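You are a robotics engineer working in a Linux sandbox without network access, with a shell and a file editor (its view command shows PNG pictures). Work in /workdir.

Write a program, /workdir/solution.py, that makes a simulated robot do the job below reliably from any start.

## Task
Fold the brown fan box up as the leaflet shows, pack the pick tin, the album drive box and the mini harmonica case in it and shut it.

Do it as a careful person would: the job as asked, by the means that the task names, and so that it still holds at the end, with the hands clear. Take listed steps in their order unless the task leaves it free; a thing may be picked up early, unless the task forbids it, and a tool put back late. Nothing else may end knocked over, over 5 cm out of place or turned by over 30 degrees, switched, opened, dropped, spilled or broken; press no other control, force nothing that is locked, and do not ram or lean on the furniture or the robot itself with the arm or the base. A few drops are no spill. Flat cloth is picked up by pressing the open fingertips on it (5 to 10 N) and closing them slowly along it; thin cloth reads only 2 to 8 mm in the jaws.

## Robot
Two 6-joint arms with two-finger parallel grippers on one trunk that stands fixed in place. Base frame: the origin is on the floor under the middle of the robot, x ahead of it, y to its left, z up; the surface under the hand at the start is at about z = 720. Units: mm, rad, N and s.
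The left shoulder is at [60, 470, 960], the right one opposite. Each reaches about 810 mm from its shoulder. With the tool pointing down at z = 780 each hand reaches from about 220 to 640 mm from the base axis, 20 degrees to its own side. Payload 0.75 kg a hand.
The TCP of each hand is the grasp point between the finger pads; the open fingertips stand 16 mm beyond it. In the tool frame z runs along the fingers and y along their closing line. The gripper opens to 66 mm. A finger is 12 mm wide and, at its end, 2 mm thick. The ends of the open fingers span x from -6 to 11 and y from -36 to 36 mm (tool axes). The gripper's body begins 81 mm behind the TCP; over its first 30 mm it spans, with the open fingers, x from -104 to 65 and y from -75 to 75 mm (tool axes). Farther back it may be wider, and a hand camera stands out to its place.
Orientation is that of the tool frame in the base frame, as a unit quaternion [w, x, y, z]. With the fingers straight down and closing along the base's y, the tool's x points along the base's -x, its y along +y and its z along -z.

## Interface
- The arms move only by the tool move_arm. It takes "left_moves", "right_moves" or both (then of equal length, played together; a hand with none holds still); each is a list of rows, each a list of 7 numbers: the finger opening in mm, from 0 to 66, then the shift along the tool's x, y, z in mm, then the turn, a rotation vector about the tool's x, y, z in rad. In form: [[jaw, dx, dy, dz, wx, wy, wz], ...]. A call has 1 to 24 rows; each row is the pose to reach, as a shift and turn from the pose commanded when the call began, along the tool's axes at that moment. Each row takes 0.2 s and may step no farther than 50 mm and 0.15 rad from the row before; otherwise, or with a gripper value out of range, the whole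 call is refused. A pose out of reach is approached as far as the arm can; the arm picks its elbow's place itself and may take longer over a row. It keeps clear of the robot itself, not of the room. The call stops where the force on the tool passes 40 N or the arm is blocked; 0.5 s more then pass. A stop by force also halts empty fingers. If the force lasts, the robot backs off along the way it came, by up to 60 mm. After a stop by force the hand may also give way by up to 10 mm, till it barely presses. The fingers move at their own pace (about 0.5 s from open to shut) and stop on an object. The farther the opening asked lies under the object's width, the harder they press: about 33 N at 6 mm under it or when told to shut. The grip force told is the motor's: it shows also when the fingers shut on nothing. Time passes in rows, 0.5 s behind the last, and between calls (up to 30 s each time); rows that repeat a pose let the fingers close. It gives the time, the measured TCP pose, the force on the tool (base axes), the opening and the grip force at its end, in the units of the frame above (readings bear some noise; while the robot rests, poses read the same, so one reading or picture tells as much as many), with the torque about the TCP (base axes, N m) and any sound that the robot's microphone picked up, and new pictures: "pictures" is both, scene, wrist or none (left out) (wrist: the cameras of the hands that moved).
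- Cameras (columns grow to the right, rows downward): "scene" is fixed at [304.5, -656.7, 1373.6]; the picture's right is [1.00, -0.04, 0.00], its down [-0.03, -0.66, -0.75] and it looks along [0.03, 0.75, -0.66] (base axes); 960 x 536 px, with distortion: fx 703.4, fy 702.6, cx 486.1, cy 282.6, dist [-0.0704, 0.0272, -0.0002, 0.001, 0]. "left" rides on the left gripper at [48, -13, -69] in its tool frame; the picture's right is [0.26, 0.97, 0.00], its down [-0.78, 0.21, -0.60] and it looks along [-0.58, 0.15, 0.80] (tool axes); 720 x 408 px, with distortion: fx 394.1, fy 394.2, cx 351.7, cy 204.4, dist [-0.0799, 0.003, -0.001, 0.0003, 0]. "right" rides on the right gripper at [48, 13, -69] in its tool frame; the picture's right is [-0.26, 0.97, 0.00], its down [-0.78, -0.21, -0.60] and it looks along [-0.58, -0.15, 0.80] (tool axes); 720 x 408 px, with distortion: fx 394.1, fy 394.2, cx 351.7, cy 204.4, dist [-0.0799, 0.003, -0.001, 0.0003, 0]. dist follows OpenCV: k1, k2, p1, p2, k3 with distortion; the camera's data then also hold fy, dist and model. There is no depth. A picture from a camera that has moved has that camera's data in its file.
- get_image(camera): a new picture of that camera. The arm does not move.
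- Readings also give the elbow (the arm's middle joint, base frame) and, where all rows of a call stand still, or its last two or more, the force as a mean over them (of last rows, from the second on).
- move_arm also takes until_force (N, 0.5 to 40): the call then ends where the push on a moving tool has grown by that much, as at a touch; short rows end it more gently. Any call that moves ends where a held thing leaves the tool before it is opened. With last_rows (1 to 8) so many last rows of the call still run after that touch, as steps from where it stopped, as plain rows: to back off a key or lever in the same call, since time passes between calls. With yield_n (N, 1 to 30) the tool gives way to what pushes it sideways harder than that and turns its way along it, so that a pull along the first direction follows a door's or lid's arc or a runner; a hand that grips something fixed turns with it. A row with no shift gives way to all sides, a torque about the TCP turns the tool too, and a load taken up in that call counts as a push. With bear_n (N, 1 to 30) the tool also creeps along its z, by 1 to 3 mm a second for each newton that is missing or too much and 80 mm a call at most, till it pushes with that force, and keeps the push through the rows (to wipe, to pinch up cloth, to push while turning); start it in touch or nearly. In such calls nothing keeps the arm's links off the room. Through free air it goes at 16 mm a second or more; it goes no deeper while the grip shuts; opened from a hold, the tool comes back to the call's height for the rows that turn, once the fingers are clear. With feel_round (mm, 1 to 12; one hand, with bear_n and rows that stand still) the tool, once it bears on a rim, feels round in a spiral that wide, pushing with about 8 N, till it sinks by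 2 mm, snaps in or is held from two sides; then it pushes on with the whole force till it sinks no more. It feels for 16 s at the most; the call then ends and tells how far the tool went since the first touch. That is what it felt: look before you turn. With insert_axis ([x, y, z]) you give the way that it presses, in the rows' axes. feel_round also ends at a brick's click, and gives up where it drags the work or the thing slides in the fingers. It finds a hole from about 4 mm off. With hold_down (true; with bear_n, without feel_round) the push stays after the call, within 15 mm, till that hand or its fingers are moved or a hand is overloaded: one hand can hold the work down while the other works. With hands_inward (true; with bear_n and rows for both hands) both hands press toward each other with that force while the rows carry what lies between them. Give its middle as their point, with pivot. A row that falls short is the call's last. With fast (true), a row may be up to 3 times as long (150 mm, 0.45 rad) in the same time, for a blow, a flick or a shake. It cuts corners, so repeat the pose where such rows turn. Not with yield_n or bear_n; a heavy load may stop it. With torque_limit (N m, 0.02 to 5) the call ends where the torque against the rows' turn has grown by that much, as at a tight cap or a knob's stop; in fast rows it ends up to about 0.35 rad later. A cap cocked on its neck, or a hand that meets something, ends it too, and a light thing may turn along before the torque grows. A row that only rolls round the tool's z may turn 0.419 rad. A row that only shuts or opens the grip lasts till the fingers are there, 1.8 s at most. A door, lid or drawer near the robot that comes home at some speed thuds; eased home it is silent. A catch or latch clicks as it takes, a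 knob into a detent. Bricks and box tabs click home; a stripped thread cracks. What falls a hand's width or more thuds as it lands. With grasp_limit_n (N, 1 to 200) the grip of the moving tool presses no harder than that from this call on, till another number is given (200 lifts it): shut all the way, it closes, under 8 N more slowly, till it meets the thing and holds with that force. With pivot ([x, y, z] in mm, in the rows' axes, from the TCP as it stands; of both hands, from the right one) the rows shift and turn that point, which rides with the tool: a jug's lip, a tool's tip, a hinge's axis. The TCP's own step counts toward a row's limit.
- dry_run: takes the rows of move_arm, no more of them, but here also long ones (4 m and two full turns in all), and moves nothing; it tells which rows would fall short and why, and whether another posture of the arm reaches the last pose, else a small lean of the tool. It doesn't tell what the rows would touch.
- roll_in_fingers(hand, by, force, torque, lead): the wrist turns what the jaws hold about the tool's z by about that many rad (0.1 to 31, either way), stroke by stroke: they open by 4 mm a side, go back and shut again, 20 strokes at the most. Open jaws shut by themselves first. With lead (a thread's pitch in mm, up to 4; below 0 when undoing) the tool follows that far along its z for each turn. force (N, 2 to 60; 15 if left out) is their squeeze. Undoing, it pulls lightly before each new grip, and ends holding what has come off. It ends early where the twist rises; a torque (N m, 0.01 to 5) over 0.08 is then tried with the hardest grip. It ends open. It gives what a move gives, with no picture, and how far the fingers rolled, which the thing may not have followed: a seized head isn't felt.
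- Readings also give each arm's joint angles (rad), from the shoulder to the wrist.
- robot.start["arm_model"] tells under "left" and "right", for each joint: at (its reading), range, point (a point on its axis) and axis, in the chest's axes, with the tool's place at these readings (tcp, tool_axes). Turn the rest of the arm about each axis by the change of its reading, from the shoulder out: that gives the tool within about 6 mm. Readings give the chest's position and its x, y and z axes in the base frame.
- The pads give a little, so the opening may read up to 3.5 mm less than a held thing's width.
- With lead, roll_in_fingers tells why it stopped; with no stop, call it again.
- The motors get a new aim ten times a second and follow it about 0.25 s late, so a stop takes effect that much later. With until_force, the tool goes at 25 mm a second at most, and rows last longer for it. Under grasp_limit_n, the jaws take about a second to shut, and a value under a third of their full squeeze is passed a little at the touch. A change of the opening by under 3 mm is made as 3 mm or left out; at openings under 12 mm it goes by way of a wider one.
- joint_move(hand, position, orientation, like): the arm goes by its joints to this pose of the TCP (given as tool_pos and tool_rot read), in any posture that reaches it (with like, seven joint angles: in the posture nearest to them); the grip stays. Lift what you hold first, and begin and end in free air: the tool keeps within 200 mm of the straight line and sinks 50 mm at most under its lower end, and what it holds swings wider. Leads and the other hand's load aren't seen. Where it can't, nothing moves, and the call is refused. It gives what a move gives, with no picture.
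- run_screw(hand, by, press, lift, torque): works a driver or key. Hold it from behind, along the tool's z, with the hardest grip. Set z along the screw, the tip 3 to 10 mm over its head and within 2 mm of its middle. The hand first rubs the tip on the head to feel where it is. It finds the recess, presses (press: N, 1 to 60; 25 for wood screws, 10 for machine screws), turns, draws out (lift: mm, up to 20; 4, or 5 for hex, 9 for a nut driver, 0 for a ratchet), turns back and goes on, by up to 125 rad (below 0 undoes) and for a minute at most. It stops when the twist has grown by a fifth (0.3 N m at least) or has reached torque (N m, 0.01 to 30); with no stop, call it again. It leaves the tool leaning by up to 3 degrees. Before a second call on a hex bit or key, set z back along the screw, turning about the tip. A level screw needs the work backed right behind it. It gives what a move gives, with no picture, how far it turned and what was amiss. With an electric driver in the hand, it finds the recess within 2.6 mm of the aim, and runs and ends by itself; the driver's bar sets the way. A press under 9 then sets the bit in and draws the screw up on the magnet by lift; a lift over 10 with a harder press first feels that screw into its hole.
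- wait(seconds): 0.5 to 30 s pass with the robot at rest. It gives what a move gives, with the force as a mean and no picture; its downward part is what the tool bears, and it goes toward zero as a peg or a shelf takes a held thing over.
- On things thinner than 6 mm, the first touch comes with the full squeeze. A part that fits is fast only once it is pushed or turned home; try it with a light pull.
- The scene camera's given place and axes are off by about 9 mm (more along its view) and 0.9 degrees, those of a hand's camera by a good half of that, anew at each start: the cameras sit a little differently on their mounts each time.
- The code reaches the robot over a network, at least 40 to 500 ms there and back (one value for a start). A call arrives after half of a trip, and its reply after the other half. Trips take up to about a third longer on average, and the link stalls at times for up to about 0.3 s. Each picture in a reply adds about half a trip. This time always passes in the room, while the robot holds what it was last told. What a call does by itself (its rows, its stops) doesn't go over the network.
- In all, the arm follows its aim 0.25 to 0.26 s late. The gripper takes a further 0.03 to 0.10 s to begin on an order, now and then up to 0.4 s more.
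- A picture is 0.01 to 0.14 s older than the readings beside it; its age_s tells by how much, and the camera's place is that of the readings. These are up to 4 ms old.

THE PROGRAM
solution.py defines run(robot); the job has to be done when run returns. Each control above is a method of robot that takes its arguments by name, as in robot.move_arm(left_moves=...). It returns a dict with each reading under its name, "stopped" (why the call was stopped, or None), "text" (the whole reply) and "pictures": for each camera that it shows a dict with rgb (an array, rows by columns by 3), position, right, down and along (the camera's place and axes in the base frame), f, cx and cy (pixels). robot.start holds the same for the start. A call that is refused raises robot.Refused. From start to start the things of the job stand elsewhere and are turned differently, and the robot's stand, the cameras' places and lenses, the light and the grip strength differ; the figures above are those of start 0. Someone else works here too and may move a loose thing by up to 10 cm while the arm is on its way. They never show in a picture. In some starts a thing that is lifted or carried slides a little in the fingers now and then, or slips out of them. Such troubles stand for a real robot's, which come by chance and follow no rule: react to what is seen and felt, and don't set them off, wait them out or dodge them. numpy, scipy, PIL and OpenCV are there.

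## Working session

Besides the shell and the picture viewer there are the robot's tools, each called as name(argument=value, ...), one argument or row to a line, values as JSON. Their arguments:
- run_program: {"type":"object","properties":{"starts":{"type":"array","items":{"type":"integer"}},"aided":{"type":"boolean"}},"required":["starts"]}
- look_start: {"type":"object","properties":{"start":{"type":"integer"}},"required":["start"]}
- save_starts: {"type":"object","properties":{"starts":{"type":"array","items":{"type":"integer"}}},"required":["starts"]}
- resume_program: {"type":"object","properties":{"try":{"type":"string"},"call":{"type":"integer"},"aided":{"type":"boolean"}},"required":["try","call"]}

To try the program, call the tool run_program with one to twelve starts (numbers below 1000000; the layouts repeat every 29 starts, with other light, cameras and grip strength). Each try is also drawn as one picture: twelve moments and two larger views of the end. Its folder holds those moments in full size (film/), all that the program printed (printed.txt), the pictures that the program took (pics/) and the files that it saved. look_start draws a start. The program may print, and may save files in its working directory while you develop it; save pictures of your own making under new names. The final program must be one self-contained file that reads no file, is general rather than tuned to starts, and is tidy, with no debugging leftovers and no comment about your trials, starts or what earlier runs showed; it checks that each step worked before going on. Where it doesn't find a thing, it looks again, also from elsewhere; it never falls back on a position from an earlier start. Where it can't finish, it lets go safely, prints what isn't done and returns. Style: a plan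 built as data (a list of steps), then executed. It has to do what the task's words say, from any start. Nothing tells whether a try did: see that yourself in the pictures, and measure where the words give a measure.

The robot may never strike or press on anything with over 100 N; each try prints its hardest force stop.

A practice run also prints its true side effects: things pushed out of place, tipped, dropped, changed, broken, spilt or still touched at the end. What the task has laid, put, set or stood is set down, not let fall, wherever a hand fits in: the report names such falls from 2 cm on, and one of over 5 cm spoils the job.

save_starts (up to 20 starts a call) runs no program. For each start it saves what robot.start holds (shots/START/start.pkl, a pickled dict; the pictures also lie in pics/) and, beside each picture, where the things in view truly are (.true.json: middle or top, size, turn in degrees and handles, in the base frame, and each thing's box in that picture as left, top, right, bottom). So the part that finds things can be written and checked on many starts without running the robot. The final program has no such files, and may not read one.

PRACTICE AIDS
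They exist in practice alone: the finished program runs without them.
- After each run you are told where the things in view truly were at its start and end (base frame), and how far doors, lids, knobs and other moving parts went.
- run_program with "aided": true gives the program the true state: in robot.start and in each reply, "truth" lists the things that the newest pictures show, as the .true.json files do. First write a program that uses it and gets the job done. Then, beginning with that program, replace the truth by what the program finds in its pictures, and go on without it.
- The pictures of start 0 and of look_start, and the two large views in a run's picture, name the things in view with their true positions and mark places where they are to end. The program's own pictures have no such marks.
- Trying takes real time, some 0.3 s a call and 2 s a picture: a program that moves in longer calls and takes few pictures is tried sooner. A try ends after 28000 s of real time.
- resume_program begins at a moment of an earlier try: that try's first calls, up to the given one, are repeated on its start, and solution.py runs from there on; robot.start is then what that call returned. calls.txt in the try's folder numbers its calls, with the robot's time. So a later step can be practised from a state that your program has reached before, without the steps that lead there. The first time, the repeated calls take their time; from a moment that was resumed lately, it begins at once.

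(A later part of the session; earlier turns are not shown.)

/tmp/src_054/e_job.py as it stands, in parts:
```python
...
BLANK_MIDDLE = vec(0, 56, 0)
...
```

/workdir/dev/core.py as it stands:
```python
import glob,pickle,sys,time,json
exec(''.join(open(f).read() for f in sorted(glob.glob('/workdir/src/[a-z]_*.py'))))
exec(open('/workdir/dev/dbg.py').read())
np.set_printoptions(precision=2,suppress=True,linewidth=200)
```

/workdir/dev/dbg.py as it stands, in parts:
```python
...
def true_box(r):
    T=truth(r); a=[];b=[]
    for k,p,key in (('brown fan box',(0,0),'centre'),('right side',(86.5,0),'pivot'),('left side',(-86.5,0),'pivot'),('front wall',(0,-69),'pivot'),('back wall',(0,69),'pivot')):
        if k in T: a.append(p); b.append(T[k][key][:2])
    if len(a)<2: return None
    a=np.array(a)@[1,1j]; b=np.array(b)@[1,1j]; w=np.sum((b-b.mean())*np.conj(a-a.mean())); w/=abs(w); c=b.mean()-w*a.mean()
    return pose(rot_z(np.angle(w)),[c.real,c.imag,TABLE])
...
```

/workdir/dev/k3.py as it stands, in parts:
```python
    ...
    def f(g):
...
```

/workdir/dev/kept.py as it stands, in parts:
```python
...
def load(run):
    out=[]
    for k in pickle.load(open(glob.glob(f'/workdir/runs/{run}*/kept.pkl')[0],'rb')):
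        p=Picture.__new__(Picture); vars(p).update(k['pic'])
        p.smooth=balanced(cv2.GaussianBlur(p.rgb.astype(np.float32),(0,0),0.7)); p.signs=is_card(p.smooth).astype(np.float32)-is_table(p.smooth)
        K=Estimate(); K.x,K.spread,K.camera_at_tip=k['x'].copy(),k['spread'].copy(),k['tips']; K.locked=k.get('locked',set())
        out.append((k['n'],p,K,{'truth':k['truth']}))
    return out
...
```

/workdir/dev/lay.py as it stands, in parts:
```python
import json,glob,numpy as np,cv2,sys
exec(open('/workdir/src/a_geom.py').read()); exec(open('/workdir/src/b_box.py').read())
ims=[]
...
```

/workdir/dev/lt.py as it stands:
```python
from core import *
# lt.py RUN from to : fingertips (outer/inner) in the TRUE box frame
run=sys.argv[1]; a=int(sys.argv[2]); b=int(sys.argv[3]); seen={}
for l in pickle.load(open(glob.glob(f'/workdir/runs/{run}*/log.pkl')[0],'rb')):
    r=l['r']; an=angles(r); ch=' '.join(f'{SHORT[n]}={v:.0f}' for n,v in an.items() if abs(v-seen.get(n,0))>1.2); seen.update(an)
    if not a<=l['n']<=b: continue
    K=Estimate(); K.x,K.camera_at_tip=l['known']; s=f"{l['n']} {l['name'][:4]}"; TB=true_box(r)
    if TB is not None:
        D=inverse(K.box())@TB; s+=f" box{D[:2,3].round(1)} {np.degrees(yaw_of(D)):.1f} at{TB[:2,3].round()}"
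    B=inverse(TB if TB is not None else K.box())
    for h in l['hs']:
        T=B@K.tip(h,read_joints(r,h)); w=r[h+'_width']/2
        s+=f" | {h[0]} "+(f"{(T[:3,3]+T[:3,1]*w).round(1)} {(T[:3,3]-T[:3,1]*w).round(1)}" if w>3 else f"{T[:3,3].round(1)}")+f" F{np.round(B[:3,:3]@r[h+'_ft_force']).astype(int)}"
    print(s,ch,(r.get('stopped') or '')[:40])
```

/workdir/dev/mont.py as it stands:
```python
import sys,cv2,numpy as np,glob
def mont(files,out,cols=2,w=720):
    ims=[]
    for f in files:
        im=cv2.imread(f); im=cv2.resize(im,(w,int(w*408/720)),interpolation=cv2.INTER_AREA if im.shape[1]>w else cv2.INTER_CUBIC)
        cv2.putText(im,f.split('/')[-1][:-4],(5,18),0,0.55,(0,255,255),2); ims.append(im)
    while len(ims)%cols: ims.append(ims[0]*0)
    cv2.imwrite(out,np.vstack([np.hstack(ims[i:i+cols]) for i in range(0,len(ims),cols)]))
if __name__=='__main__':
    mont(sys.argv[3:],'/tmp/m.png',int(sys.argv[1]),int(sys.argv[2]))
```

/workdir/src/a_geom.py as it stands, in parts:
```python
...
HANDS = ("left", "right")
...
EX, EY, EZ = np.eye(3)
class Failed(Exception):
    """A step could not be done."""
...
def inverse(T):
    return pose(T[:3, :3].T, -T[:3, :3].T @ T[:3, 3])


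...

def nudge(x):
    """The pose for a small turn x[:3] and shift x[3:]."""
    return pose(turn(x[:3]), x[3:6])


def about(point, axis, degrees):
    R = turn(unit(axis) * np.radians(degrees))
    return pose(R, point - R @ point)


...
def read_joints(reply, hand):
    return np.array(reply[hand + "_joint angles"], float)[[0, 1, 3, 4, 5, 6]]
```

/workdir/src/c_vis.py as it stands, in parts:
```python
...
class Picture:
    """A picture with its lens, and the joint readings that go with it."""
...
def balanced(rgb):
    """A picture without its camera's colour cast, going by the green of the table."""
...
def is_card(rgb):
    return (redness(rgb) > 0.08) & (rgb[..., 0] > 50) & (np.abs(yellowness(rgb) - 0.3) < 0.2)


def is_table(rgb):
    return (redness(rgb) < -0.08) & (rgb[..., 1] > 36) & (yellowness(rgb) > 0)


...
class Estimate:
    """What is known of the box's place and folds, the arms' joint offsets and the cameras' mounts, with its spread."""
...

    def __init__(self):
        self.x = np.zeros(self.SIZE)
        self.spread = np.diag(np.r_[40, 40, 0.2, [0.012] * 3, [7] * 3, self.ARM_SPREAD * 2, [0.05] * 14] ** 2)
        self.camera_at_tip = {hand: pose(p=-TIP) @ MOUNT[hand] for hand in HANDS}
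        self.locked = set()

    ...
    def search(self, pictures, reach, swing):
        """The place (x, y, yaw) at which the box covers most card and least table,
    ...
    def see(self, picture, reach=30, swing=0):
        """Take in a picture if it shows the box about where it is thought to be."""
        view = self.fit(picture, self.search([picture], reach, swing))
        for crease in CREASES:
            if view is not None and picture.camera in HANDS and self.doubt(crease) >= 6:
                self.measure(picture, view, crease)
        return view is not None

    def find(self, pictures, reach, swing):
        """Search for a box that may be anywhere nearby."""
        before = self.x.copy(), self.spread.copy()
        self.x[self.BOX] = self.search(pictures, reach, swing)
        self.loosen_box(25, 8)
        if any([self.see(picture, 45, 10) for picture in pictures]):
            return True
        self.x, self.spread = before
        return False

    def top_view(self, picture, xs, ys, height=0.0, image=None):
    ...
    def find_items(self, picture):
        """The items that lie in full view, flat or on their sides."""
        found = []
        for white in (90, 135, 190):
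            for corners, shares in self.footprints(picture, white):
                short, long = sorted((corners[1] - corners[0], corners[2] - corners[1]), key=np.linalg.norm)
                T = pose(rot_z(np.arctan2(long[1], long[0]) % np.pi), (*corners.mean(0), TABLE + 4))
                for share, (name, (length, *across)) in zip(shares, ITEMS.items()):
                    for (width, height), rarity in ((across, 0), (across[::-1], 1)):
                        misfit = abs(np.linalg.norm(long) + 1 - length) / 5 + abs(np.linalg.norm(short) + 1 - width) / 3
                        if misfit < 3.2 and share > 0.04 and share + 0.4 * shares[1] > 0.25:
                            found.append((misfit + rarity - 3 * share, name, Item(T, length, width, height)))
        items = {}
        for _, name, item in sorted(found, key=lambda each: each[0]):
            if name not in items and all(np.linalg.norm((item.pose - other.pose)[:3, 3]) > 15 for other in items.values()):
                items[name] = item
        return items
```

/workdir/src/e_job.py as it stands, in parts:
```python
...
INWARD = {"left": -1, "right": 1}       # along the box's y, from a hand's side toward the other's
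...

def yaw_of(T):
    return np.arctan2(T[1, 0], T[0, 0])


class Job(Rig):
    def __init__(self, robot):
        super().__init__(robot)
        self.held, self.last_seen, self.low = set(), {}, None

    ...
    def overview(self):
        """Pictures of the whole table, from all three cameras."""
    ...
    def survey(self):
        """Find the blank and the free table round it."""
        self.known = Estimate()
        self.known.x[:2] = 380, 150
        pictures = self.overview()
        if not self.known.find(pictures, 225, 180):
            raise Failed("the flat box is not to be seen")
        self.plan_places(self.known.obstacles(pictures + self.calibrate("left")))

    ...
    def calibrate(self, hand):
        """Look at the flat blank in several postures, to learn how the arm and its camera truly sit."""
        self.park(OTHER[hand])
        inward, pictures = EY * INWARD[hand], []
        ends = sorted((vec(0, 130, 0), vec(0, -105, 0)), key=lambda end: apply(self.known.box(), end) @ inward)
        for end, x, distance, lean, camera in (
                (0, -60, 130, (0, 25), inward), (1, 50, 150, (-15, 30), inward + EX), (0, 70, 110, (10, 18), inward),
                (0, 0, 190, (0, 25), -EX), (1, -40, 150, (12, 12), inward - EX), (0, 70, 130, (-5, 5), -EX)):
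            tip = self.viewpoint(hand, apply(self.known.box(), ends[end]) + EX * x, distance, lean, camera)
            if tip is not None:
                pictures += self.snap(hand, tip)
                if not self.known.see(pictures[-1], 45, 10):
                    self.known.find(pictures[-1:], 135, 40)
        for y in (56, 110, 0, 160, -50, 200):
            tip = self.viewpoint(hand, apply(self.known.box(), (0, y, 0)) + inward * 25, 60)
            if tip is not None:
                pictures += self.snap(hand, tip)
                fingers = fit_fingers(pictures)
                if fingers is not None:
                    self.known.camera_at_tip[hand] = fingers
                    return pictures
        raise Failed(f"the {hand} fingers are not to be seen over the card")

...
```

```bash
cd /workdir && cp -r src keep/src_086; sed -n '/== free/,$p' runs/086_start22/full.txt | cut -c1-170 | head -50; cd dev; python lt.py 086_start22 48 75; rm -f /tmp/m.png; python mont.py 2 640 ../runs/086_start22/film/0[0-3]*.png
```

```text
== free @ 27
   see s191/21/1   off[ 27.5 130.2] -176.8
   see r36/24/2 NO 
   see r59/45/2 NO 
   see l76/77/5 NO 
   see l86/90/5 NO 
   see r39/60/5 NO 
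   see r44/70/2 NO 
   see r58/25/5 NO 
   see r67/59/1 NO 
   see r69/62/4 NO 
   see r68/63/3 NO 
   see r40/31/2 NO 
   see r45/34/3 NO 
room -102.0 429.0 603.0
== place @ 56
   see l64/138/3 NO 
   see l77/100/6 NO 
   see s183/37/1   off[ 24.2 137.9] 176.9
   see l64/133/3 NO 
   see l64/133/2 NO 
   see s182/37/0   off[ 22.6 136.2] 177.1
   see l65/136/3 NO 
   see l64/134/2 NO 
   see s180/34/1   off[ 21.7 135.1] 177.1
   see l64/126/2 NO 
   see l67/126/1 NO 
   see s179/32/1   off[ 21.3 134.2] 177.1
   see l64/131/3 NO 
   see l73/100/8 NO 
   see s177/32/0   off[ 20.9 133.4] 177.1
   see l67/134/3 NO 
   see l64/120/2 NO 
   see s181/32/0   off[ 20.8 132.9] 177.1
   see l66/127/5 NO 
   see l76/98/5 NO 
   see s203/26/0   off[ 21.9 130.8] 176.9
   see l59/129/3 NO 
   see l77/99/6 NO 
   see s205/28/0   off[ 21.9 130.3] 176.8
   see l66/143/3 NO 
   see l81/101/5 NO 
   see s193/35/1   off[ 20.9 130.9] 176.9
   see l77/103/8 NO 
   see l79/103/6 NO 
   see s193/34/0   off[ 20.9 130.5] 177.0
!! FAILED place 158 the blank would not turn
   see l51/84/18 NO 
   see l47/77/13 NO 
   see l99/148/4 NO 
48 join box[ 34.7 128.6] 176.7 at[387. 234.] | r [ -8.9 152.7  75.9] [  9.7 105.4 118. ] F[7 3 4]  
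49 move box[ 34.7 128.6] 176.7 at[387. 234.] | r [ -9.4 152.4  74.8] [  9.2 105.2 117. ] F[7 3 3]  
50 move box[ 34.7 128.6] 176.7 at[387. 234.] | r [ -9.8 151.1  94.6] [  8.6 103.9 137. ] F[-6 -3 -5]  
51 join box[ 34.9 128.4] 176.6 at[387. 234.] | r [ 97.4 223.1 173.7] [123.6 277.8 147.9] F[-8 -4 -4]  
52 move box[ 34.9 128.4] 176.6 at[387. 234.] | r [ 99.1 223.6 173. ] [125.  278.6 147.5] F[-3 -1 -3]  
53 join box[ 34.7 128.5] 176.8 at[387. 234.] | r [  0.8 222.6 117.1] [ 28.9 280.9 104.1] F[13  6 -1]  
54 move box[ 34.7 128.5] 176.8 at[387. 234.] | r [  0.3 222.5 117.8] [ 28.4 280.7 104.8] F[13  6  0]  
55 join box[ 34.7 128.6] 176.7 at[387. 234.] | r [-1.8 90.3 46.4] [58.7 64.1 48.5] F[-2 -1  2]  
56 move box[ 34.7 128.6] 176.7 at[387. 234.] | r [-1.8 90.4 46.3] [58.7 64.  48.5] F[-2 -2  2]  
57 move box[ 34.7 128.6] 176.7 at[387. 234.] | r [ -2.1  90.3 117.1] [ 58.3  63.8 119.3] F[-3 -1 -4]  
58 join box[ 34.7 128.7] 176.7 at[387. 234.] | r [282.9 547.6 323.7] [311.4 607.1 324. ] F[-6  1  2]  
59 join box[ 34.7 128.6] 176.7 at[387. 234.] | l [  22.5 -123.4   88.7] [-34.9 -96.6  70.2] F[-2  0  3]  
60 join box[ 34.7 128.7] 176.7 at[387. 234.] | r [ 17.9 287.6  79.4] [ 77.8 260.4  83.8] F[11  4  2]  
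61 move box[ 34.7 128.7] 176.7 at[387. 234.] | l [  -5.9 -109.1   -0.5] F[0 0 3] | r [ 49.1 274.6   1.5] F[-4 -1  9]  
62 move box[ 13.6 145.4] 161.4 at[360. 239.] | l [-107.4  -76.7    2.9] F[ 0  1 -7] | r [ 56.4 273.6   5. ] F[-3 -4 -4]  
63 move box[ 13.6 145.4] 161.4 at[360. 239.] | l [-107.9  -76.7   83.6] F[-2  1 -5] | r [ 55.5 273.7  84.1] F[-1 -2 -4]  
64 move box[-31.7 141. ] -170.7 at[360. 239.] | r [ 56.2 274.9 122.7] F[ 0 -1 -4]  
65 join box[-31.6 141. ] -170.6 at[360. 239.] | r [109.9 644.6 323.9] F[-5 -1  1]  
66 move box[-31.6 141. ] -170.6 at[360. 239.] | l [-108.5  -76.   120. ] F[-1  1 -5]  
67 join box[-31.6 141. ] -170.6 at[360. 239.] | l [-36.8 108.3 249.8] F[-2  1 -3]  
68 move box[-31.6 141. ] -170.6 at[360. 239.] | l [ -5.6 103.2 250.2] [-70.2 114.  250.1] F[-2  2 -2]  
69 join box[ 16.8 139. ] -176.9 at[360. 239.] | l [  87.9 -125.8   90.1] [  25.7 -115.3   72.5] F[-5  3 -3]  
70 join box[ 16.5 139. ] -177.0 at[360. 239.] | r [ 98.2 277.1  80.4] F[6 5 1]  
71 move box[ 16.5 139. ] -177.0 at[360. 239.] | l [  59.7 -122.2    0.4] F[ 0 -1  3] | r [ 98.6 278.7   1.4] F[2 2 8]  
72 move box[ 16.6 139. ] -177.0 at[360. 239.] | l [ -14.2 -115.3    4. ] F[ 1  0 -5] | r [ 76.4 271.5   5.3] F[ 0  1 -3]  
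73 move box[ 16.6 139. ] -177.0 at[360. 239.] | l [ -13.6 -115.4   84.4] F[ 0  0 -5] | r [ 78.  273.8  82.9] F[-1 -1 -5]  
74 move box[-31.7 141. ] -170.7 at[360. 239.] | r [ 79.2 273.2 121. ] F[-1 -1 -4]  
75 join box[-31.6 141. ] -170.6 at[360. 239.] | r [110.5 643.3 323.8] F[-5  0  1]  
```

View /tmp/m.png

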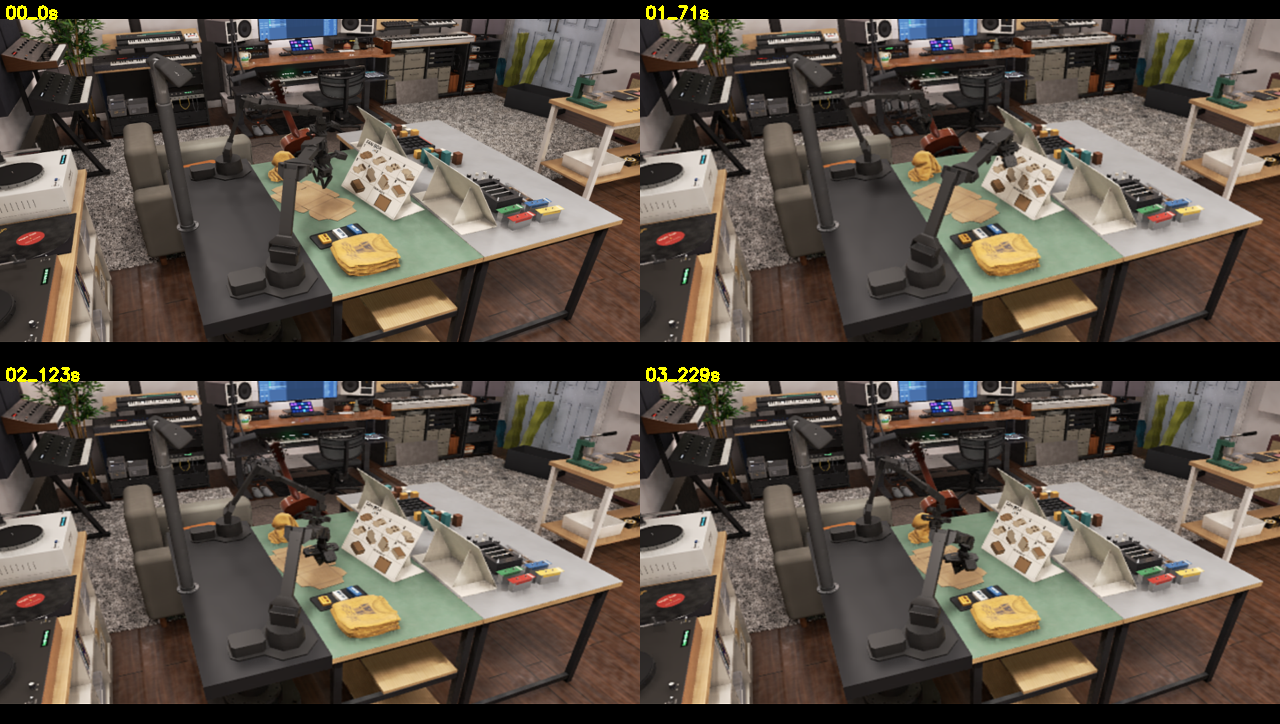

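```bash
cd /workdir && sed -n '1,/== free/p' runs/086_start22/full.txt | cut -c1-170; ls runs/086_start22/pics | head -12; cd dev; rm -f /tmp/m.png; python mont.py 3 600 $(ls ../runs/086_start22/pics/*.png | head -8)
```

```text
== survey @ 0
   see s158/24/2   off[ 25.8 127.4] -177.0
   see r35/15/2 NO 
   see r52/50/5 NO 
   see l82/106/3 NO 
   see l85/89/5 NO 
   see l40/65/2 NO 
   see l43/58/0 NO 
   see l28/53/1 NO 
   see l29/52/1 NO 
   see l51/90/4 NO 
   see l47/93/3 NO 
   see l88/144/11 NO 
   see l88/141/7 NO 
   see l62/87/3 NO 
   see l61/87/2 NO 
   see l54/36/2 NO 
   see l52/35/3 NO 
== free @ 27
000_left.json
000_left.png
000_right.json
000_right.png
000_scene.json
000_scene.png
003_scene.json
003_scene.png
005_right.json
005_right.png
008_right.json
008_right.png
```

View /tmp/m.png

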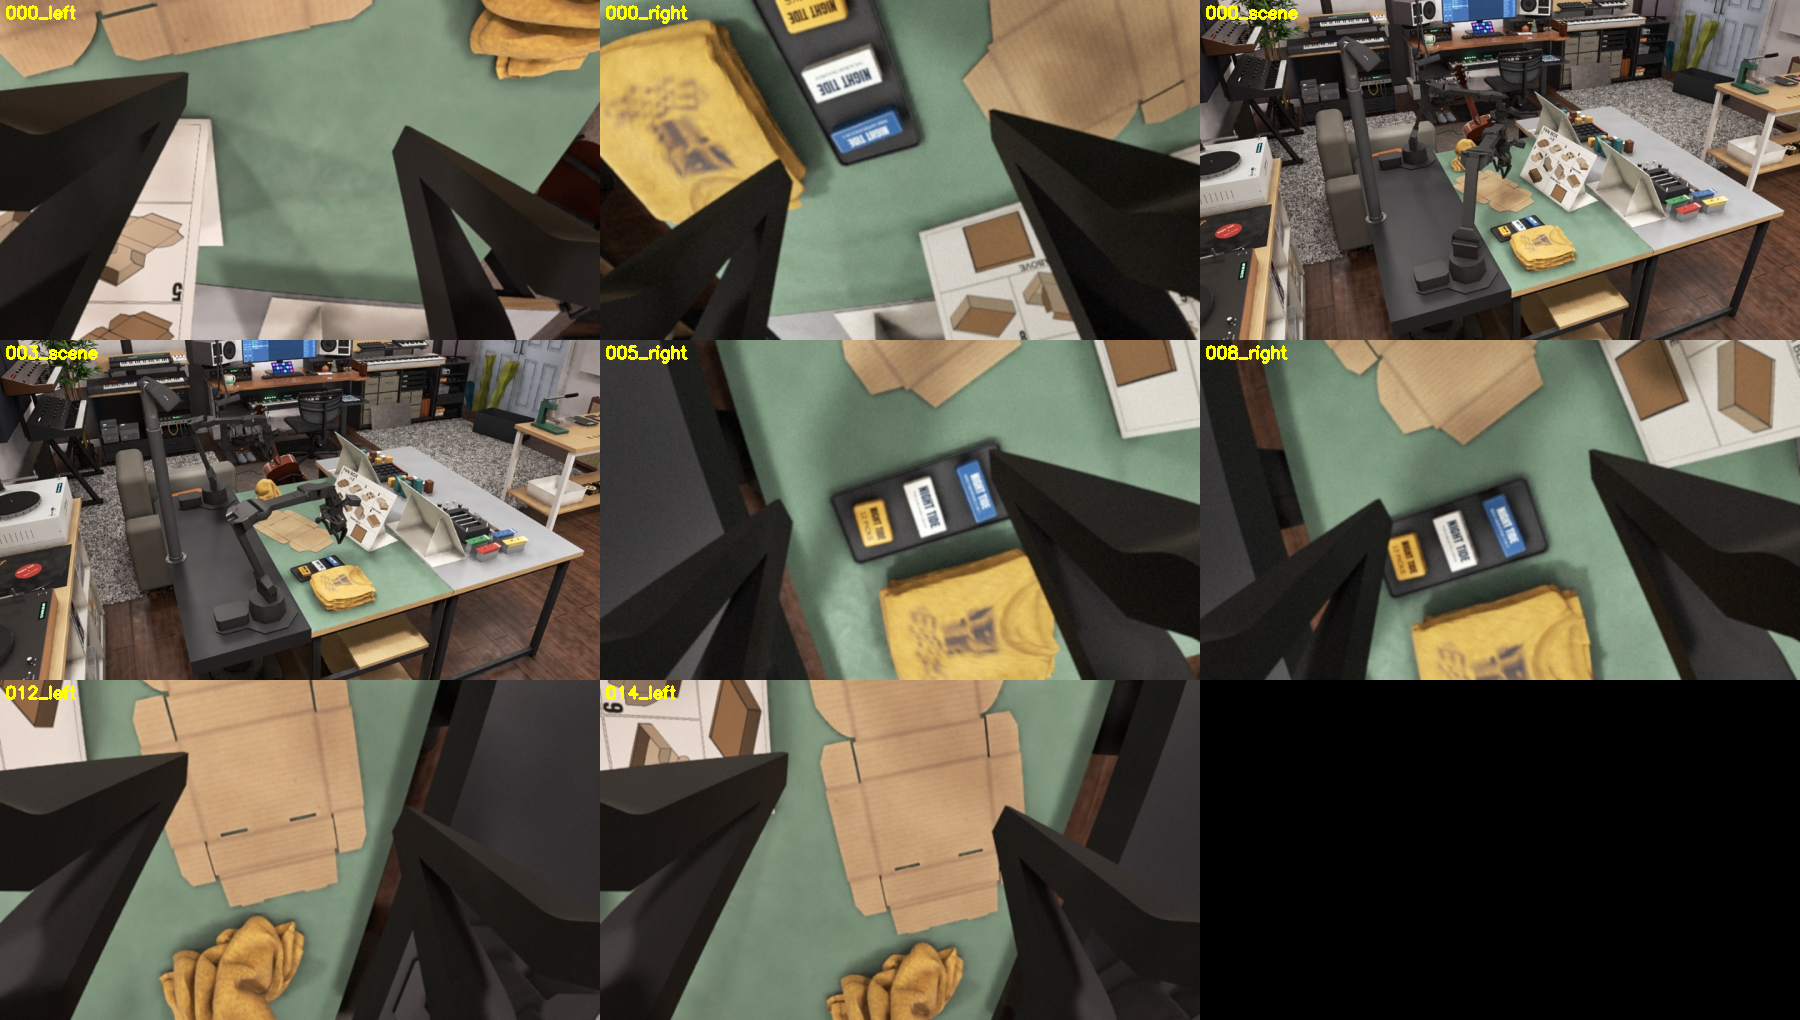

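```bash
cd /workdir && python - <<'E'
p='src/c_vis.py'; s=open(p).read()
def rep(a,b):
    global s
    assert s.count(a)==1,(s.count(a),a)
    s=s.replace(a,b)
rep('''        """Search for a box that may be anywhere nearby."""
''','''        """Search for a box that may be anywhere nearby. Gives the number of pictures that bear the find out."""
''')
rep('''        if any([self.see(picture, 45, 10) for picture in pictures]):
            return True
        self.x, self.spread = before
        return False
''','''        count = sum(self.see(picture, 45, 10) for picture in pictures)
        if not count:
            self.x, self.spread = before
        return count
''')
rep('''    def __init__(self):
        self.x = np.zeros(self.SIZE)
''','''    def __init__(self, place=(380, 150, 0)):
        self.x = np.r_[place, np.zeros(self.SIZE - 3)]
''')
rep('''        return items
''','''        return items


def find_blank(pictures):
    """A first estimate. The blank's outline is much the same end for end, so both ways round are tried."""
    box = Estimate(Estimate().search(pictures, 225, 180)).box()
    trials = [Estimate((*B[:2, 3], yaw_of(B))) for B in (box, box @ about(BLANK_MIDDLE, EZ, 180))]
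    counts = [known.find(pictures, 45, 20) for known in trials]
    if max(counts) < 2:
        raise Failed("the flat box is not to be seen")
    return trials[np.argmax(counts)]
''')
open(p,'w').write(s)
p='src/e_job.py'; s=open(p).read()
rep('''        self.known = Estimate()
        self.known.x[:2] = 380, 150
        pictures = self.overview()
        if not self.known.find(pictures, 225, 180):
            raise Failed("the flat box is not to be seen")
''','''        pictures = self.overview()
        self.known = find_blank(pictures)
''')
rep('''def yaw_of(T):
    return np.arctan2(T[1, 0], T[0, 0])


''','')
rep('''        inward, pictures = EY * INWARD[hand], []
''','''        inward, pictures, seen = EY * INWARD[hand], [], 0
''')
rep('''                if not self.known.see(pictures[-1], 45, 10):
                    self.known.find(pictures[-1:], 135, 40)
''','''                seen += self.known.see(pictures[-1], 45, 10) or self.known.find(pictures[-1:], 135, 40)
        if seen < 2:
            raise Failed(f"the {hand} camera does not see the flat box")
''')
open(p,'w').write(s)
p='src/a_geom.py'; s=open(p).read()
rep('''def nudge(x):''','''def yaw_of(T):
    return np.arctan2(T[1, 0], T[0, 0])


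def nudge(x):''')
open(p,'w').write(s)
E
cd dev; cat > sv.py <<'E'
from core import *
import multiprocessing,os
def pic(k):
    p=Picture.__new__(Picture); vars(p).update(k['pic']); p.smooth=balanced(cv2.GaussianBlur(p.rgb.astype(np.float32),(0,0),0.7)); p.signs=is_card(p.smooth).astype(np.float32)-is_table(p.smooth); return p
def test(f):
    K=pickle.load(open(f,'rb'))
    if len(K)<8 or K[0]['n']>20 or K[0]['pic']['camera']!='scene': return None
    P=[pic(k) for k in K[:5]]; TB=next(B for B in(true_box(dict(truth=k['truth'])) for k in K) if B is not None)
    C=[]; find=Estimate.find
    def spyf(s,*a): C.append(find(s,*a)); return C[-1]
    Estimate.find=spyf; t=time.time()
    try: D=inverse(TB)@find_blank(P).box(); out=f'{D[:2,3].round()} {np.degrees(yaw_of(D)):.0f}'
    except Failed as e: out=str(e)
    Estimate.find=find
    # calibration pictures seen
    return f"{f.split('/')[-2]} {C} {out} {time.time()-t:.0f}s"
if __name__=='__main__':
    with multiprocessing.Pool(2) as p: print(*filter(None,p.map(test,sorted(glob.glob(f'/workdir/runs/{sys.argv[1]}*/kept.pkl')))),sep='\n')
E
OMP_NUM_THREADS=1 python sv.py '08[4-6]'; cd ..; for f in runs/08[56]*/full.txt; do echo -n "$(sed -n '1,/== place/p' $f | grep -c 'see [lr].* NO')/$(sed -n '1,/== place/p' $f | grep -c 'see [lr]') "; done
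```

```text
084_start32 [5, 1] [ 2. -1.] 0 5s
084_start40 [5, 0] [-4. -0.] -0 5s
084_start42 [5, 0] [-2.  1.] 1 5s
084_start44 [4, 1] [ 4. -8.] -0 5s
084_start46 [5, 0] [-3. -4.] -0 5s
084_start55 [5, 1] [ 3. -1.] -1 5s
085_start33 [5, 0] [-2.  6.] 0 5s
085_start34 [5, 0] [2. 3.] -0 5s
085_start35 [5, 0] [-3.  1.] -1 5s
085_start37 [5, 0] [-2.  5.] 0 5s
085_start42 [5, 0] [-2.  1.] 1 5s
085_start43 [5, 0] [-4. -2.] -0 5s
085_start44 [4, 1] [ 4. -8.] -0 5s
085_start46 [5, 0] [-4. -5.] -0 5s
085_start47 [5, 0] [-2. -1.] 0 5s
085_start48 [5, 0] [-5. 12.] -1 5s
085_start49 [5, 1] [2. 5.] -0 5s
085_start50 [5, 0] [-9. -1.] 0 4s
086_start13 [5, 0] [3. 7.] -0 5s
086_start17 [5, 0] [ -1. -12.] -0 5s
086_start22 [1, 5] [12.  7.] -0 5s
086_start23 [5, 0] [-5.  2.] 0 4s
086_start24 [5, 1] [ -2. -10.] -0 4s
086_start25 [5, 0] [-2. 11.] -0 4s
086_start27 [5, 1] [-2. -9.] -0 4s
086_start33 [5, 0] [-3.  6.] 0 4s
086_start38 [5, 0] [-1. -1.] 0 4s
086_start42 [5, 0] [-2.  1.] 0 5s
086_start46 [5, 0] [-4. -5.] -0 4s
086_start57 [4, 1] [-2. -4.] -0 4s
0/19 0/17 0/14 0/15 0/17 0/17 1/18 0/20 0/17 0/17 0/17 0/20 0/17 0/20 28/28 0/18 0/17 0/19 0/18 0/19 0/15 0/17 0/20 1/18 
```

```bash
cd /workdir && echo "--24"; sed -n '/== s-/,/== s+/p' runs/086_start24/full.txt | cut -c1-200 | head -12; cd dev; python lt.py 086_start24 90 96; python - <<'E'
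from core import *
for l in pickle.load(open('/workdir/runs/086_start24/log.pkl','rb')):
    if 92<=l['n']<=95: print(l['n'],read_joints(l['r'],'left'),l['arms']['left']['q'],l['arms']['left']['push'])
for l in pickle.load(open('/workdir/runs/086_start13/log.pkl','rb')):
    if l['n']==70: print(l['r']['text'][:600]); print([ (read_joints(l['r'],h),l['arms'][h]['q'],l['arms'][h]['push']) for h in HANDS])
E
cd ..; echo "--25"; sed -n '/== fe+/,/== lock/p' runs/086_start25/full.txt | cut -c1-170; echo "--13"; sed -n '/== w-/,/== flap/p' runs/086_start13/full.txt | cut -c1-170
```

```text
--24
== s- @ 87
   see l158/0/0   off[ 2.7 -2.6] -0.4
95 l [-104    9    4] e[-2  1  0] F[-2  3  6] w66 |  stopped in row 6 (left hand): the force on the tool passed its limit at 40 N (the readings are from after the stop); the commanded pose is now the 
!! FAILED s- 95 the arm was stopped: stopped in row 6 (left hand): the force on the tool passed its limit at 40 N (the readings are from after the stop); the commanded pose is now the measured one
   see r112/1/1   off[ 3.7 -1.3] -0.7
   see l157/0/0   off[ 3.5 -1.7] -0.4
111 l [-88  10  40] e[2 2 1] F[-16   8   5] w66 | s-=47 
112 l [-113    9   13] e[-1  2 -3] F[ 0 -1  3] w66 | s-=36 
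114 l [-50  12  38] e[ 6  5 -3] F[-9  7  2] w66 | s-=102 
115 l [-31  11  28] e[1 3 1] F[-12  10  12] w66 | s-=140 fe-=-8 be-=-8 
116 l [-28  11  25] e[-1  4 -1] F[-13  10  13] w66 | s-=145 be-=-23 fe-=-23 
117 l [-27  10  23] e[-3  3  0] F[-13  11  18] w66 | s-=149 be-=-36 fe-=-36 
90 move box[-1.6  3.1] 0.5 at[396.  55.] | r [ -1.4 -37.5   4.1] F[-1  0 19]  
91 join box[-1.6  3.1] 0.5 at[396.  55.] | l [-21.1  49.  167.5] [ 44.8  48.3 167.5] F[-5  4  1]  
92 move box[-1.6  3.1] 0.5 at[396.  55.] | l [-20.2  48.4 168.1] [ 45.7  47.7 168.4] F[-5  4  0]  
93 join box[-2.7  2.6] 0.4 at[396.  55.] | l [-136.6   10.   117.9] [-71.6   0.3 123.7] F[ 5 -6 -2]  
94 move box[-2.7  2.6] 0.4 at[396.  55.] | l [-137.6   10.8    1.4] [-72.7   0.7   7. ] F[1 1 9] | r [  0.  -37.6   4.7] F[ 0  0 19]  
95 move box[-4.7  2.4] 0.6 at[394.  55.] | l [-131.4   11.6    1.4] [-66.3   3.1   7.1] F[-2  3  6] | r [ -1.4 -37.5   5.1] F[-1 -1  2]  stopped in row 6 (left hand): the force 
96 join box[-4.7  2.4] 0.6 at[394.  55.] | r [ -1.  -37.4   5.5] F[-1  0  0]  
92 [0.65 0.4  1.6  0.42 0.96 1.99] [0.65 0.4  1.6  0.43 0.96 1.99] [0. 0. 0. 0.]
93 [0.94 0.33 1.9  0.41 0.63 2.03] [0.93 0.34 1.9  0.41 0.63 2.04] [0. 0. 0. 0.]
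94 [0.93 0.62 1.93 0.78 0.37 1.63] [0.93 0.62 1.93 0.76 0.36 1.65] [0.   0.   0.   2.92]
95 [0.93 0.62 1.93 0.77 0.36 1.66] [0.92 0.62 1.92 0.75 0.37 1.65] [ 8.   -0.01  0.    1.  ]
time: 156.8
left_tool_pos: [474.4, 350.4, 737.0]
left_tool_rot: [-0.125, -0.677, 0.726, 0.021]
left_ft_force: [-9.3, 3.3, 9.9]
left_moment: [0.06, -0.08, -0.02]
left_width: 0.0
left_gripper_force: 25.3
left_joint angles: [0.199, 0.754, 0.0, 1.581, 0.213, 0.998, 1.567]
left_elbow: [304.1, 420.8, 1137.9]
right_tool_pos: [287.1, 121.5, 730.9]
right_tool_rot: [-0.143, 0.654, 0.702, 0.242]
right_ft_force: [1.6, -8.6, 9.9]
right_moment: [0.18, -0.11, -0.11]
right_width: 0.0
right_gripper_force: 25.8
right_joint angles: [1.175, 0.991, 0.0, 1.203, 0.251, 0.396, 2.47]
right_elbow: [169.9, -208.1, 1074.
[(array([0.2 , 0.75, 1.58, 0.21, 1.  , 1.57]), array([0.2 , 0.75, 1.58, 0.21, 1.01, 1.57]), array([0., 0., 0., 0.])), (array([1.18, 0.99, 1.2 , 0.25, 0.4 , 2.47]), array([1.18, 1.  , 1.2 , 0.22, 0.38, 2.51]), array([0., 0., 0., 0.]))]
--25
== fe+ @ 203
   see l247/0/1   off[-5.6 -5.8] -0.2
   see r116/0/2   off[-4.7 -5.7] -0.3
219 r [ 61 -37   8] e[ 4 -1  1] F[-3 -3  2] w24 | s+=85 
221 r [ 59 -45  35] e[ 1 -1 -2] F[12 10 -6] w57 | s+=92 
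225 r [ 65 -63 168] e[ 1 -2 -1] F[ 9  8 -2] w66 | fe+=88 
   see r100/0/1   off[-2.7 -5.7] -0.4
== lip @ 225
229 r [  -1 -130   22] e[-1 -1 -5] F[ -2 -16  -2] w66 | inner=11 top=11 
230 r [   0 -129   27] e[ 0 -2 -4] F[ -2 -18   0] w66 | inner=14 top=14 
231 r [   0 -122   37] e[0 2 2] F[ -4 -18   6] w66 | inner=28 
232 r [  -1 -145   36] e[-1  0  0] F[ 6  6 -4] w66 | inner=14 top=-1 
== front @ 232
233 r [   3 -113   46] e[ 3 -2  1] F[ 0 -2 -6] w66 | inner=28 top=8 front=12 
234 r [-13 -67  54] e[-13  10  -3] F[ 1 -1 -8] w66 | inner=16 top=3 front=55 
235 r [ -2 -42  56] e[-2  3  0] F[-5 -9  3] w66 | top=1 front=87 fe+=90 
236 r [   0 -120  116] e[0 1 0] F[ 5  5 -3] w66 | front=43 
   see r49/0/0   off[-3.3 -5.6] -0.3
== roll @ 238
243 l [  2 -16   3] e[ 1 -1  0] F[ 1 -1 -4] w0 | fe+=88 front=40 box[  3 -24] 0 
   see l250/0/0   off[-4.3 -4.5] -0.1 front=44±2(40)
   see r93/0/3   off[-4.3 -5.3] -0.5
253 r [ -3 -92  55] e[-3  3  0] F[-4 -7  2] w45 | inner=18 front=84 fe+=90 
254 r [ -3 -75  37] e[-3 -2 -2] F[-7 -4 12] w46 | top=86 inner=34 
255 r [ -4 -51  17] e[-4  1 -5] F[-4 -8  6] w35 | inner=39 front=90 top=99 
256 r [ -4 -55   1] e[-4  0 -2] F[ 2 -2 25] w34 | inner=55 fe-=90 
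257 r [ -4 -56   2] e[-4 -1 -5] F[-2 -6 -9] w35 | top=97 
258 r [ -4 -58   3] e[-4  4 -5] F[ 7  9 -4] w22 | inner=78 front=89 top=86 
259 r [ -4 -64   3] e[-4  1 -4] F[ 3  5 -4] w8 | front=90 inner=109 top=71 
261 r [ -4 -73   2] e[-4 -2 -2] F[ 6 21 -7] w22 | inner=103 top=78 
262 r [  0 -64  65] e[ 0  1 -1] F[ 6  9 -2] w30 | inner=100 
264 r [ 15 -16 169] e[0 0 0] F[ 1  2 -4] w30 | top=79 
   see r47/0/0   off[-3.9 -4.4] -0.4 fe-=94±2(90)
== lock @ 265
--13
== w- @ 339
342 l [-92 183   4] e[-2  3 -2] F[-15   2  17] w66 | be-=96 
346 l [-42 187  33] e[ 9  7 -1] F[-5  2  2] w66 | be-=98 box[-5 -3] -2 
   see l73/0/3   off[-0.6  1.7] 0.2 be-=87±2(97) w-=74±22(0)
   see l92/0/0   off[-0.3  2.2] 0.2 be-=87±2(97) w-=74±22(0)
!! FAILED w- 364 the wing- stands at 74 degrees
365 r [-28 130   2] e[0 1 1] F[-1 -1 -4] w0 | be-=96 
366 r [-56  42 117] e[-2 -1 -3] F[ 5  8 -4] w0 | be-=90 
   see r167/0/1   off[-1.1  1.4] -0.3 top=84±1(87)
373 r [-29 129   3] e[-3 -2 -1] F[ 1  2 17] w0 | be-=94 alb->[  93 -127   13] y-70 
   see l83/0/1   off[-0.9  1.7] 0.1 be-=86±2(93) w-=74±22(0)
376 l [-93 179 122] e[ 1 -1  2] F[ 6 -4 -2] w66 |  min->[ 160 -104   14] y-65 
378 l [-93 183   3] e[-4  3 -2] F[-16   2  15] w66 | be-=91 pic->[  24 -152   12] y-74 
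379 l [-57 195  35] e[23 16  0] F[-2  0 -3] w66 | be-=93 pic->[  50 -149   12] y-74 alb->[ 117 -118   13] y-69 box[-13  -5] -5 
384 l [-25 186  11] e[ 2  6 -5] F[-4  2  4] w66 | be-=94 box[-13  -4] -5 
   see l73/0/13   off[1.3 1.6] 0.4 be-=86±2(95) w-=72±26(1)
   see l92/0/0   off[1.1 1.7] 0.2 be-=86±2(95) w-=72±26(1)
!! FAILED w- 400 the wing- stands at 72 degrees
402 r [-46  48 120] e[0 1 0] F[ 4  9 -3] w0 | be-=90 
406 r [ 23   3 229] e[-1  0  1] F[-6 -9 -1] w0 |  mer->[ 485 -106  725] y-69 
   see r165/1/1   off[-2.4  2.1] -0.4 top=84±1(87)
410 r [  0 -66  27] e[ 0 -1  0] F[1 1 6] w9 | inner=93 min->[181 -91  14] y-65 box[ 1 -2] 1 tilt 1 
   see l238/0/1   off[-0.3  1.4] -0.0
419 r [-29 129   3] e[-3 -2 -1] F[-1 -1 17] w0 | be-=98 
   see l83/0/0   off[-1.6  1.5] 0.0 be-=87±2(98)
424 l [-93 183   3] e[-4  3 -2] F[-18   4  22] w66 | be-=97 
425 l [-77 189  30] e[ 3  9 -5] F[-12   1  -1] w66 | w-=40 be-=98 box[-10  -4] -4 
426 l [-102  182   15] e[-2  2 -2] F[2 0 1] w66 | w-=16 box[-10  -4] -4 
428 l [-50 183  32] e[ 2  4 -2] F[-10   2   3] w66 | w-=85 box[-10  -4] -4 
429 l [-30 183  21] e[ 3  3 -2] F[-6  1  7] w66 | w-=140 box[-10  -4] -4 
430 l [-26 182  16] e[ 1  3 -3] F[-7  1  6] w66 | w-=154 box[-10  -4] -4 
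431 l [-25 182  11] e[-1  3 -5] F[-5  0  6] w66 | w-=167 box[-10  -4] -4 
432 l [-24 183  11] e[-2  3 -6] F[-5  0  8] w66 | w-=169 box[-10  -4] -4 
433 l [-23 184  10] e[-1  4 -7] F[-6  0  7] w66 | w-=172 box[-10  -4] -4 
441 l [-76 179  56] e[0 0 1] F[ 5 -2 -4] w66 | w-=103 box[-10  -4] -4 
   see l71/0/9   off[1.1 1.1] 0.0 be-=87±2(99)
== flap @ 444
```

```bash
cd /workdir/dev && python ed.py 086 w- w+ s- 2>&1 | cut -c1-200; python lt.py 086_start13 339 346;  python lt.py 086_start13 377 380; python lt.py 086_start13 423 426
```

```text
w- 13 341: (45,1) (43,2) (7,30)0° [mv1 -1] (-7,30)0° (-23,16)0° (-24,9)0° (-26,7)0° (-24,4)0°  l F [-15   2  17]
w- 17 285: (45,2) (44,1) (29,23)34° [mv-0 -5] (-3,29)90° (-23,18)144° (-27,12)161° (-28,9)169° (-28,7)172°  l F [-19   6  20]
w- 23 291: (45,2) (45,2) (29,26)37° [mv-2 -5] (-3,30)91° (-22,19)142° (-25,14)156° (-26,10)165° (-27,8)172°  l F [-19   6  19]
w- 24 301: (45,2) (44,2) (31,25)36° [mv0 -4] (-3,30)94° (-23,19)146° (-25,14)158° (-27,10)169° (-26,8)172°  l F [-21   7  23]
w- 25 313: (44,1) (42,0) (25,25)38° [mv-5 -6] (-5,29)87° (-24,19)138° (-28,14)153° (-29,10)163° (-40,17)158°  l F [-16   1  12]
w- 27 281: (45,2) (42,2) (26,25)38° [mv-5 -6] (-3,29)88° (-23,19)140° (-26,14)154° (-27,10)164° (-28,7)172°  l F [-17  -1  14]
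w- 33 283: (45,1) (43,1) (28,24)36° [mv-4 -5] (-3,29)91° (-24,19)144° (-27,14)158° (-27,10)164° (-28,7)172°  l F [-15   2  12]
w- 38 294: (46,1) (42,1) (27,26)40° [mv-2 -4] (-3,30)91° (-21,18)141° (-24,14)155° (-25,10)164° (-29,7)172°  l F [-16   0  10]
w- 42 367: (47,2) (40,2) (5,31)0° [mv-2 -5] (-9,30)1° (-25,17)1° (-27,10)1° (-28,7)1° (-35,15)1°  l F [-13   0  10]
w- 46 289: (46,1) (45,2) (30,22)32° [mv-1 -6] (-2,30)89° (-21,18)142° (-25,13)156° (-26,10)167° (-27,7)172°  l F [-21   5  16]
w- 57 266: (45,2) (42,2) (26,25)37° [mv-3 -6] (-2,29)85° (-21,19)137° (-25,14)153° (-27,9)167° (-28,8)172°  l F [-16   2  19]
w+ 13 316: (42,-0) (41,-0) (-2,22)17° [mv-0 1] (-4,31)104° (-23,21)142° (-26,17)150° (-30,9)168° (-30,6)172°  l F [18  1 -2]
w+ 17 260: (44,1) (41,1) (-9,26)19° [mv5 0] (-2,29)109° (-24,21)150° (-28,14)162° (-29,8)172° (-29,8)172°  l F [22 -3  0]
w+ 23 266: (44,1) (40,2) (-7,26)18° [mv1 0] (-5,30)105° (-24,20)148° (-27,14)161° (-30,8)172° (-30,8)172°  l F [16  1  0]
w+ 24 276: (46,1) (40,2) (-4,29)19° [mv4 1] (-4,30)111° (-25,21)150° (-28,13)167° (-29,10)172° (-30,9)172°  l F [15  2  1]
w+ 25 288: (45,2) (41,2) (-11,22)15° [mv1 1] (-5,30)108° (-24,20)150° (-28,15)161° (-30,9)172° (-29,7)172°  l F [20 -1  0]
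w+ 27 240: (44,0) (40,1) (-6,27)18° [mv6 1] (-5,30)114° (-26,20)152° (-30,11)168° (-31,8)172° (-30,8)172°  l F [16  0  0]
w+ 33 258: (45,-0) (40,0) (-11,20)14° [mv2 1] (-5,30)109° (-28,17)154° (-31,8)170° (-31,7)172° (-31,7)172°  l F [13  3  0]
w+ 38 269: (43,1) (40,1) (15,29)70° [mv-1 1] (-6,30)103° (-24,20)144° (-28,14)158° (-31,8)170° (-30,6)172°  l F [14  2  2]
w+ 42 342: (44,1) (41,-0) (-2,21)13° [mv-1 1] (-2,32)99° (-21,22)140° (-23,20)145° (-28,13)159° (-30,6)172°  l F [18  1 -2]
w+ 46 264: (47,2) (41,1) (-10,27)19° [mv3 0] (-4,30)113° (-24,23)146° (-27,20)154° (-31,10)170° (-32,8)172°  l F [15  1  1]
w+ 57 241: (44,0) (41,1) (-3,25)19° [mv5 0] (-3,30)111° (-23,21)148° (-28,13)162° (-29,8)172° (-30,7)172°  l F [18  0  0]
s- 13 133: (54,0) (49,-0) (31,35)47° [mv-1 -3] (-3,36)93° (-27,25)138° (-30,23)144° (-32,20)149° (-35,14)161°  l F [-19   3  13]
s- 17 97: (54,0) (50,0) (26,37)59° [mv1 -2] (-4,35)98° (-26,25)139° (-28,22)144° (-30,21)149° (-33,13)161°  l F [-22  13  16]
s- 23 97: (54,1) (49,1) (30,35)46° [mv-1 -3] (-5,36)96° (-29,26)138° (-31,25)143° (-33,23)148° (-37,15)160°  l F [-18   3  10]
s- 24 94: (54,1) (50,1) (55,1)0° [mv2 -0] (60,11)36° (59,3)36° (-3,35)102° (-22,25)140° (-29,14)161°  l F [-2  3  6]
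s- 25 116: (53,-1) (48,-1) (27,37)53° [mv-2 -1] (-8,37)100° (-29,26)138° (-31,23)144° (-33,21)148° (-37,15)160°  l F [-16   6  11]
s- 27 75: (53,1) (48,-0) (30,35)46° [mv-3 -3] (-7,36)97° (-30,27)138° (-32,24)142° (-33,21)147° (-38,15)160°  l F [-18   3  10]
s- 33 98: (54,2) (50,1) (31,35)49° [mv-1 2] (-3,35)97° (-26,26)139° (-28,23)143° (-29,22)147° (-33,15)161°  r F [-17  -9  13]
s- 38 100: (54,1) (51,0) (33,33)43° [mv-2 -3] (-4,37)94° (-27,25)138° (-29,23)143° (-30,20)148° (-34,14)160°  l F [-20   6  18]
s- 42 170: (55,0) (48,-0) (33,33)43° [mv-1 -2] (-3,36)93° (-28,26)138° (-30,23)143° (-31,21)147° (-36,14)161°  l F [-18   2  10]
s- 46 97: (54,-0) (50,1) (35,33)44° [mv1 -2] (-5,37)98° (-27,26)138° (-29,24)143° (-30,22)147° (-34,15)161°  l F [-20  11  10]
s- 57 85: (53,1) (50,1) (30,34)50° [mv-1 -3] (-3,35)95° (-27,25)138° (-30,22)145° (-32,20)150° (-35,14)161°  l F [-19   4  13]
339 move box[ 1.4 -0.9] -0.3 at[399.  29.] | l [-29.8 259.9 259.6] [ 36.  258.8 260. ] F[ 1  0 -4]  
340 join box[ 0.8 -1.8] -0.3 at[399.  29.] | l [-128.9  185.8  115.1] [-64.  176.9 120.3] F[2 1 2]  
341 move box[ 0.8 -1.8] -0.3 at[399.  29.] | l [-128.9  186.9    1.4] [-64.  179.    6.4] F[-4  3 14] | r [-29.2 131.5   1.9] F[ 2  4 17]  
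342 move box[-1.2 -2.5] -0.1 at[397.  28.] | l [-123.8  188.5    1.7] [-58.1 181.6   5.8] F[-15   2  17] | r [-28.1 131.6   2. ] F[ 8  0 19]  
343 move box[-4.9 -3.2] -1.7 at[394.  27.] | l [-90.  197.7  30.3] [-24.7 195.   38. ] F[ 0 -1 -4] | r [-28.1 131.7   2.4] F[ 9 -1 19]  
344 move box[-4.9 -3.2] -1.7 at[394.  27.] | l [-135.5  185.6   12.1] [-70.3 178.2  17.4] F[0 1 2] | r [-27.5 132.    3.1] F[ 0 -4 22]  
345 move box[-4.9 -3.2] -1.7 at[394.  27.] | l [-132.9  184.4    2. ] [-67.7 177.2   7.3] F[-4  1  4] | r [-27.7 131.6   1.7] F[-3 -3 22]  
346 move box[-5.3 -3.4] -2.0 at[393.  27.] | l [-76.  191.1  29.7] [-10.7 186.2  36.2] F[-5  2  2] | r [-28.3 131.6   2.1] F[ 6  2 20]  
377 move box[ 0.9 -1.7] -0.1 at[391.  24.] | l [-129.1  187.2    1.3] [-64.3 179.1   5.9] F[-3  3 11] | r [-28.  130.7   1.5] F[ 1  1 16]  
378 move box[-0.5 -2.5] 0.2 at[389.  23.] | l [-125.   189.2    1.2] [-59.4 181.9   5. ] F[-16   2  15] | r [-27.9 131.2   2. ] F[11  2 19] be-=91 
379 move box[-12.5  -4.7] -4.7 at[377.  21.] | l [-93.4 195.   30.9] [-28.  196.   38.2] F[-2  0 -3] | r [-29.7 130.9   1.2] F[ 6 -4 20] be-=93 
380 move box[-12.5  -4.5] -4.7 at[377.  21.] | l [-134.9  179.8   12.7] [-69.4 176.1  18.3] F[ 1 -2  2] | r [-29.2 131.5   2.2] F[ -6 -16  24]  
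423 move box[ 1.6 -1.5] -0.0 at[397.  30.] | l [-129.5  187.1    1.2] [-64.5 178.6   6.2] F[-5  5 14] | r [-29.4 131.    1.5] F[ 1  2 16]  
424 move box[-0.2 -1.9] 0.0 at[396.  29.] | l [-126.1  188.1    1.4] [-60.4 181.3   5.3] F[-18   4  22] | r [-28.5 131.    1.6] F[11  2 18]  
425 move box[-9.9 -3.9] -3.9 at[386.  27.] | l [-113.   189.    26.8] [-47.2 185.7  32.4] F[-13   1  -1] | r [-28.6 130.6   1. ] F[ 9  1 19] w-=40 be-=98 
426 move box[-9.9 -3.9] -3.9 at[386.  27.] | l [-137.3  181.    12.3] [-71.9 176.5  17.7] F[2 0 1] | r [-29.1 132.    2.3] F[ 0  0 24] w-=16 
```

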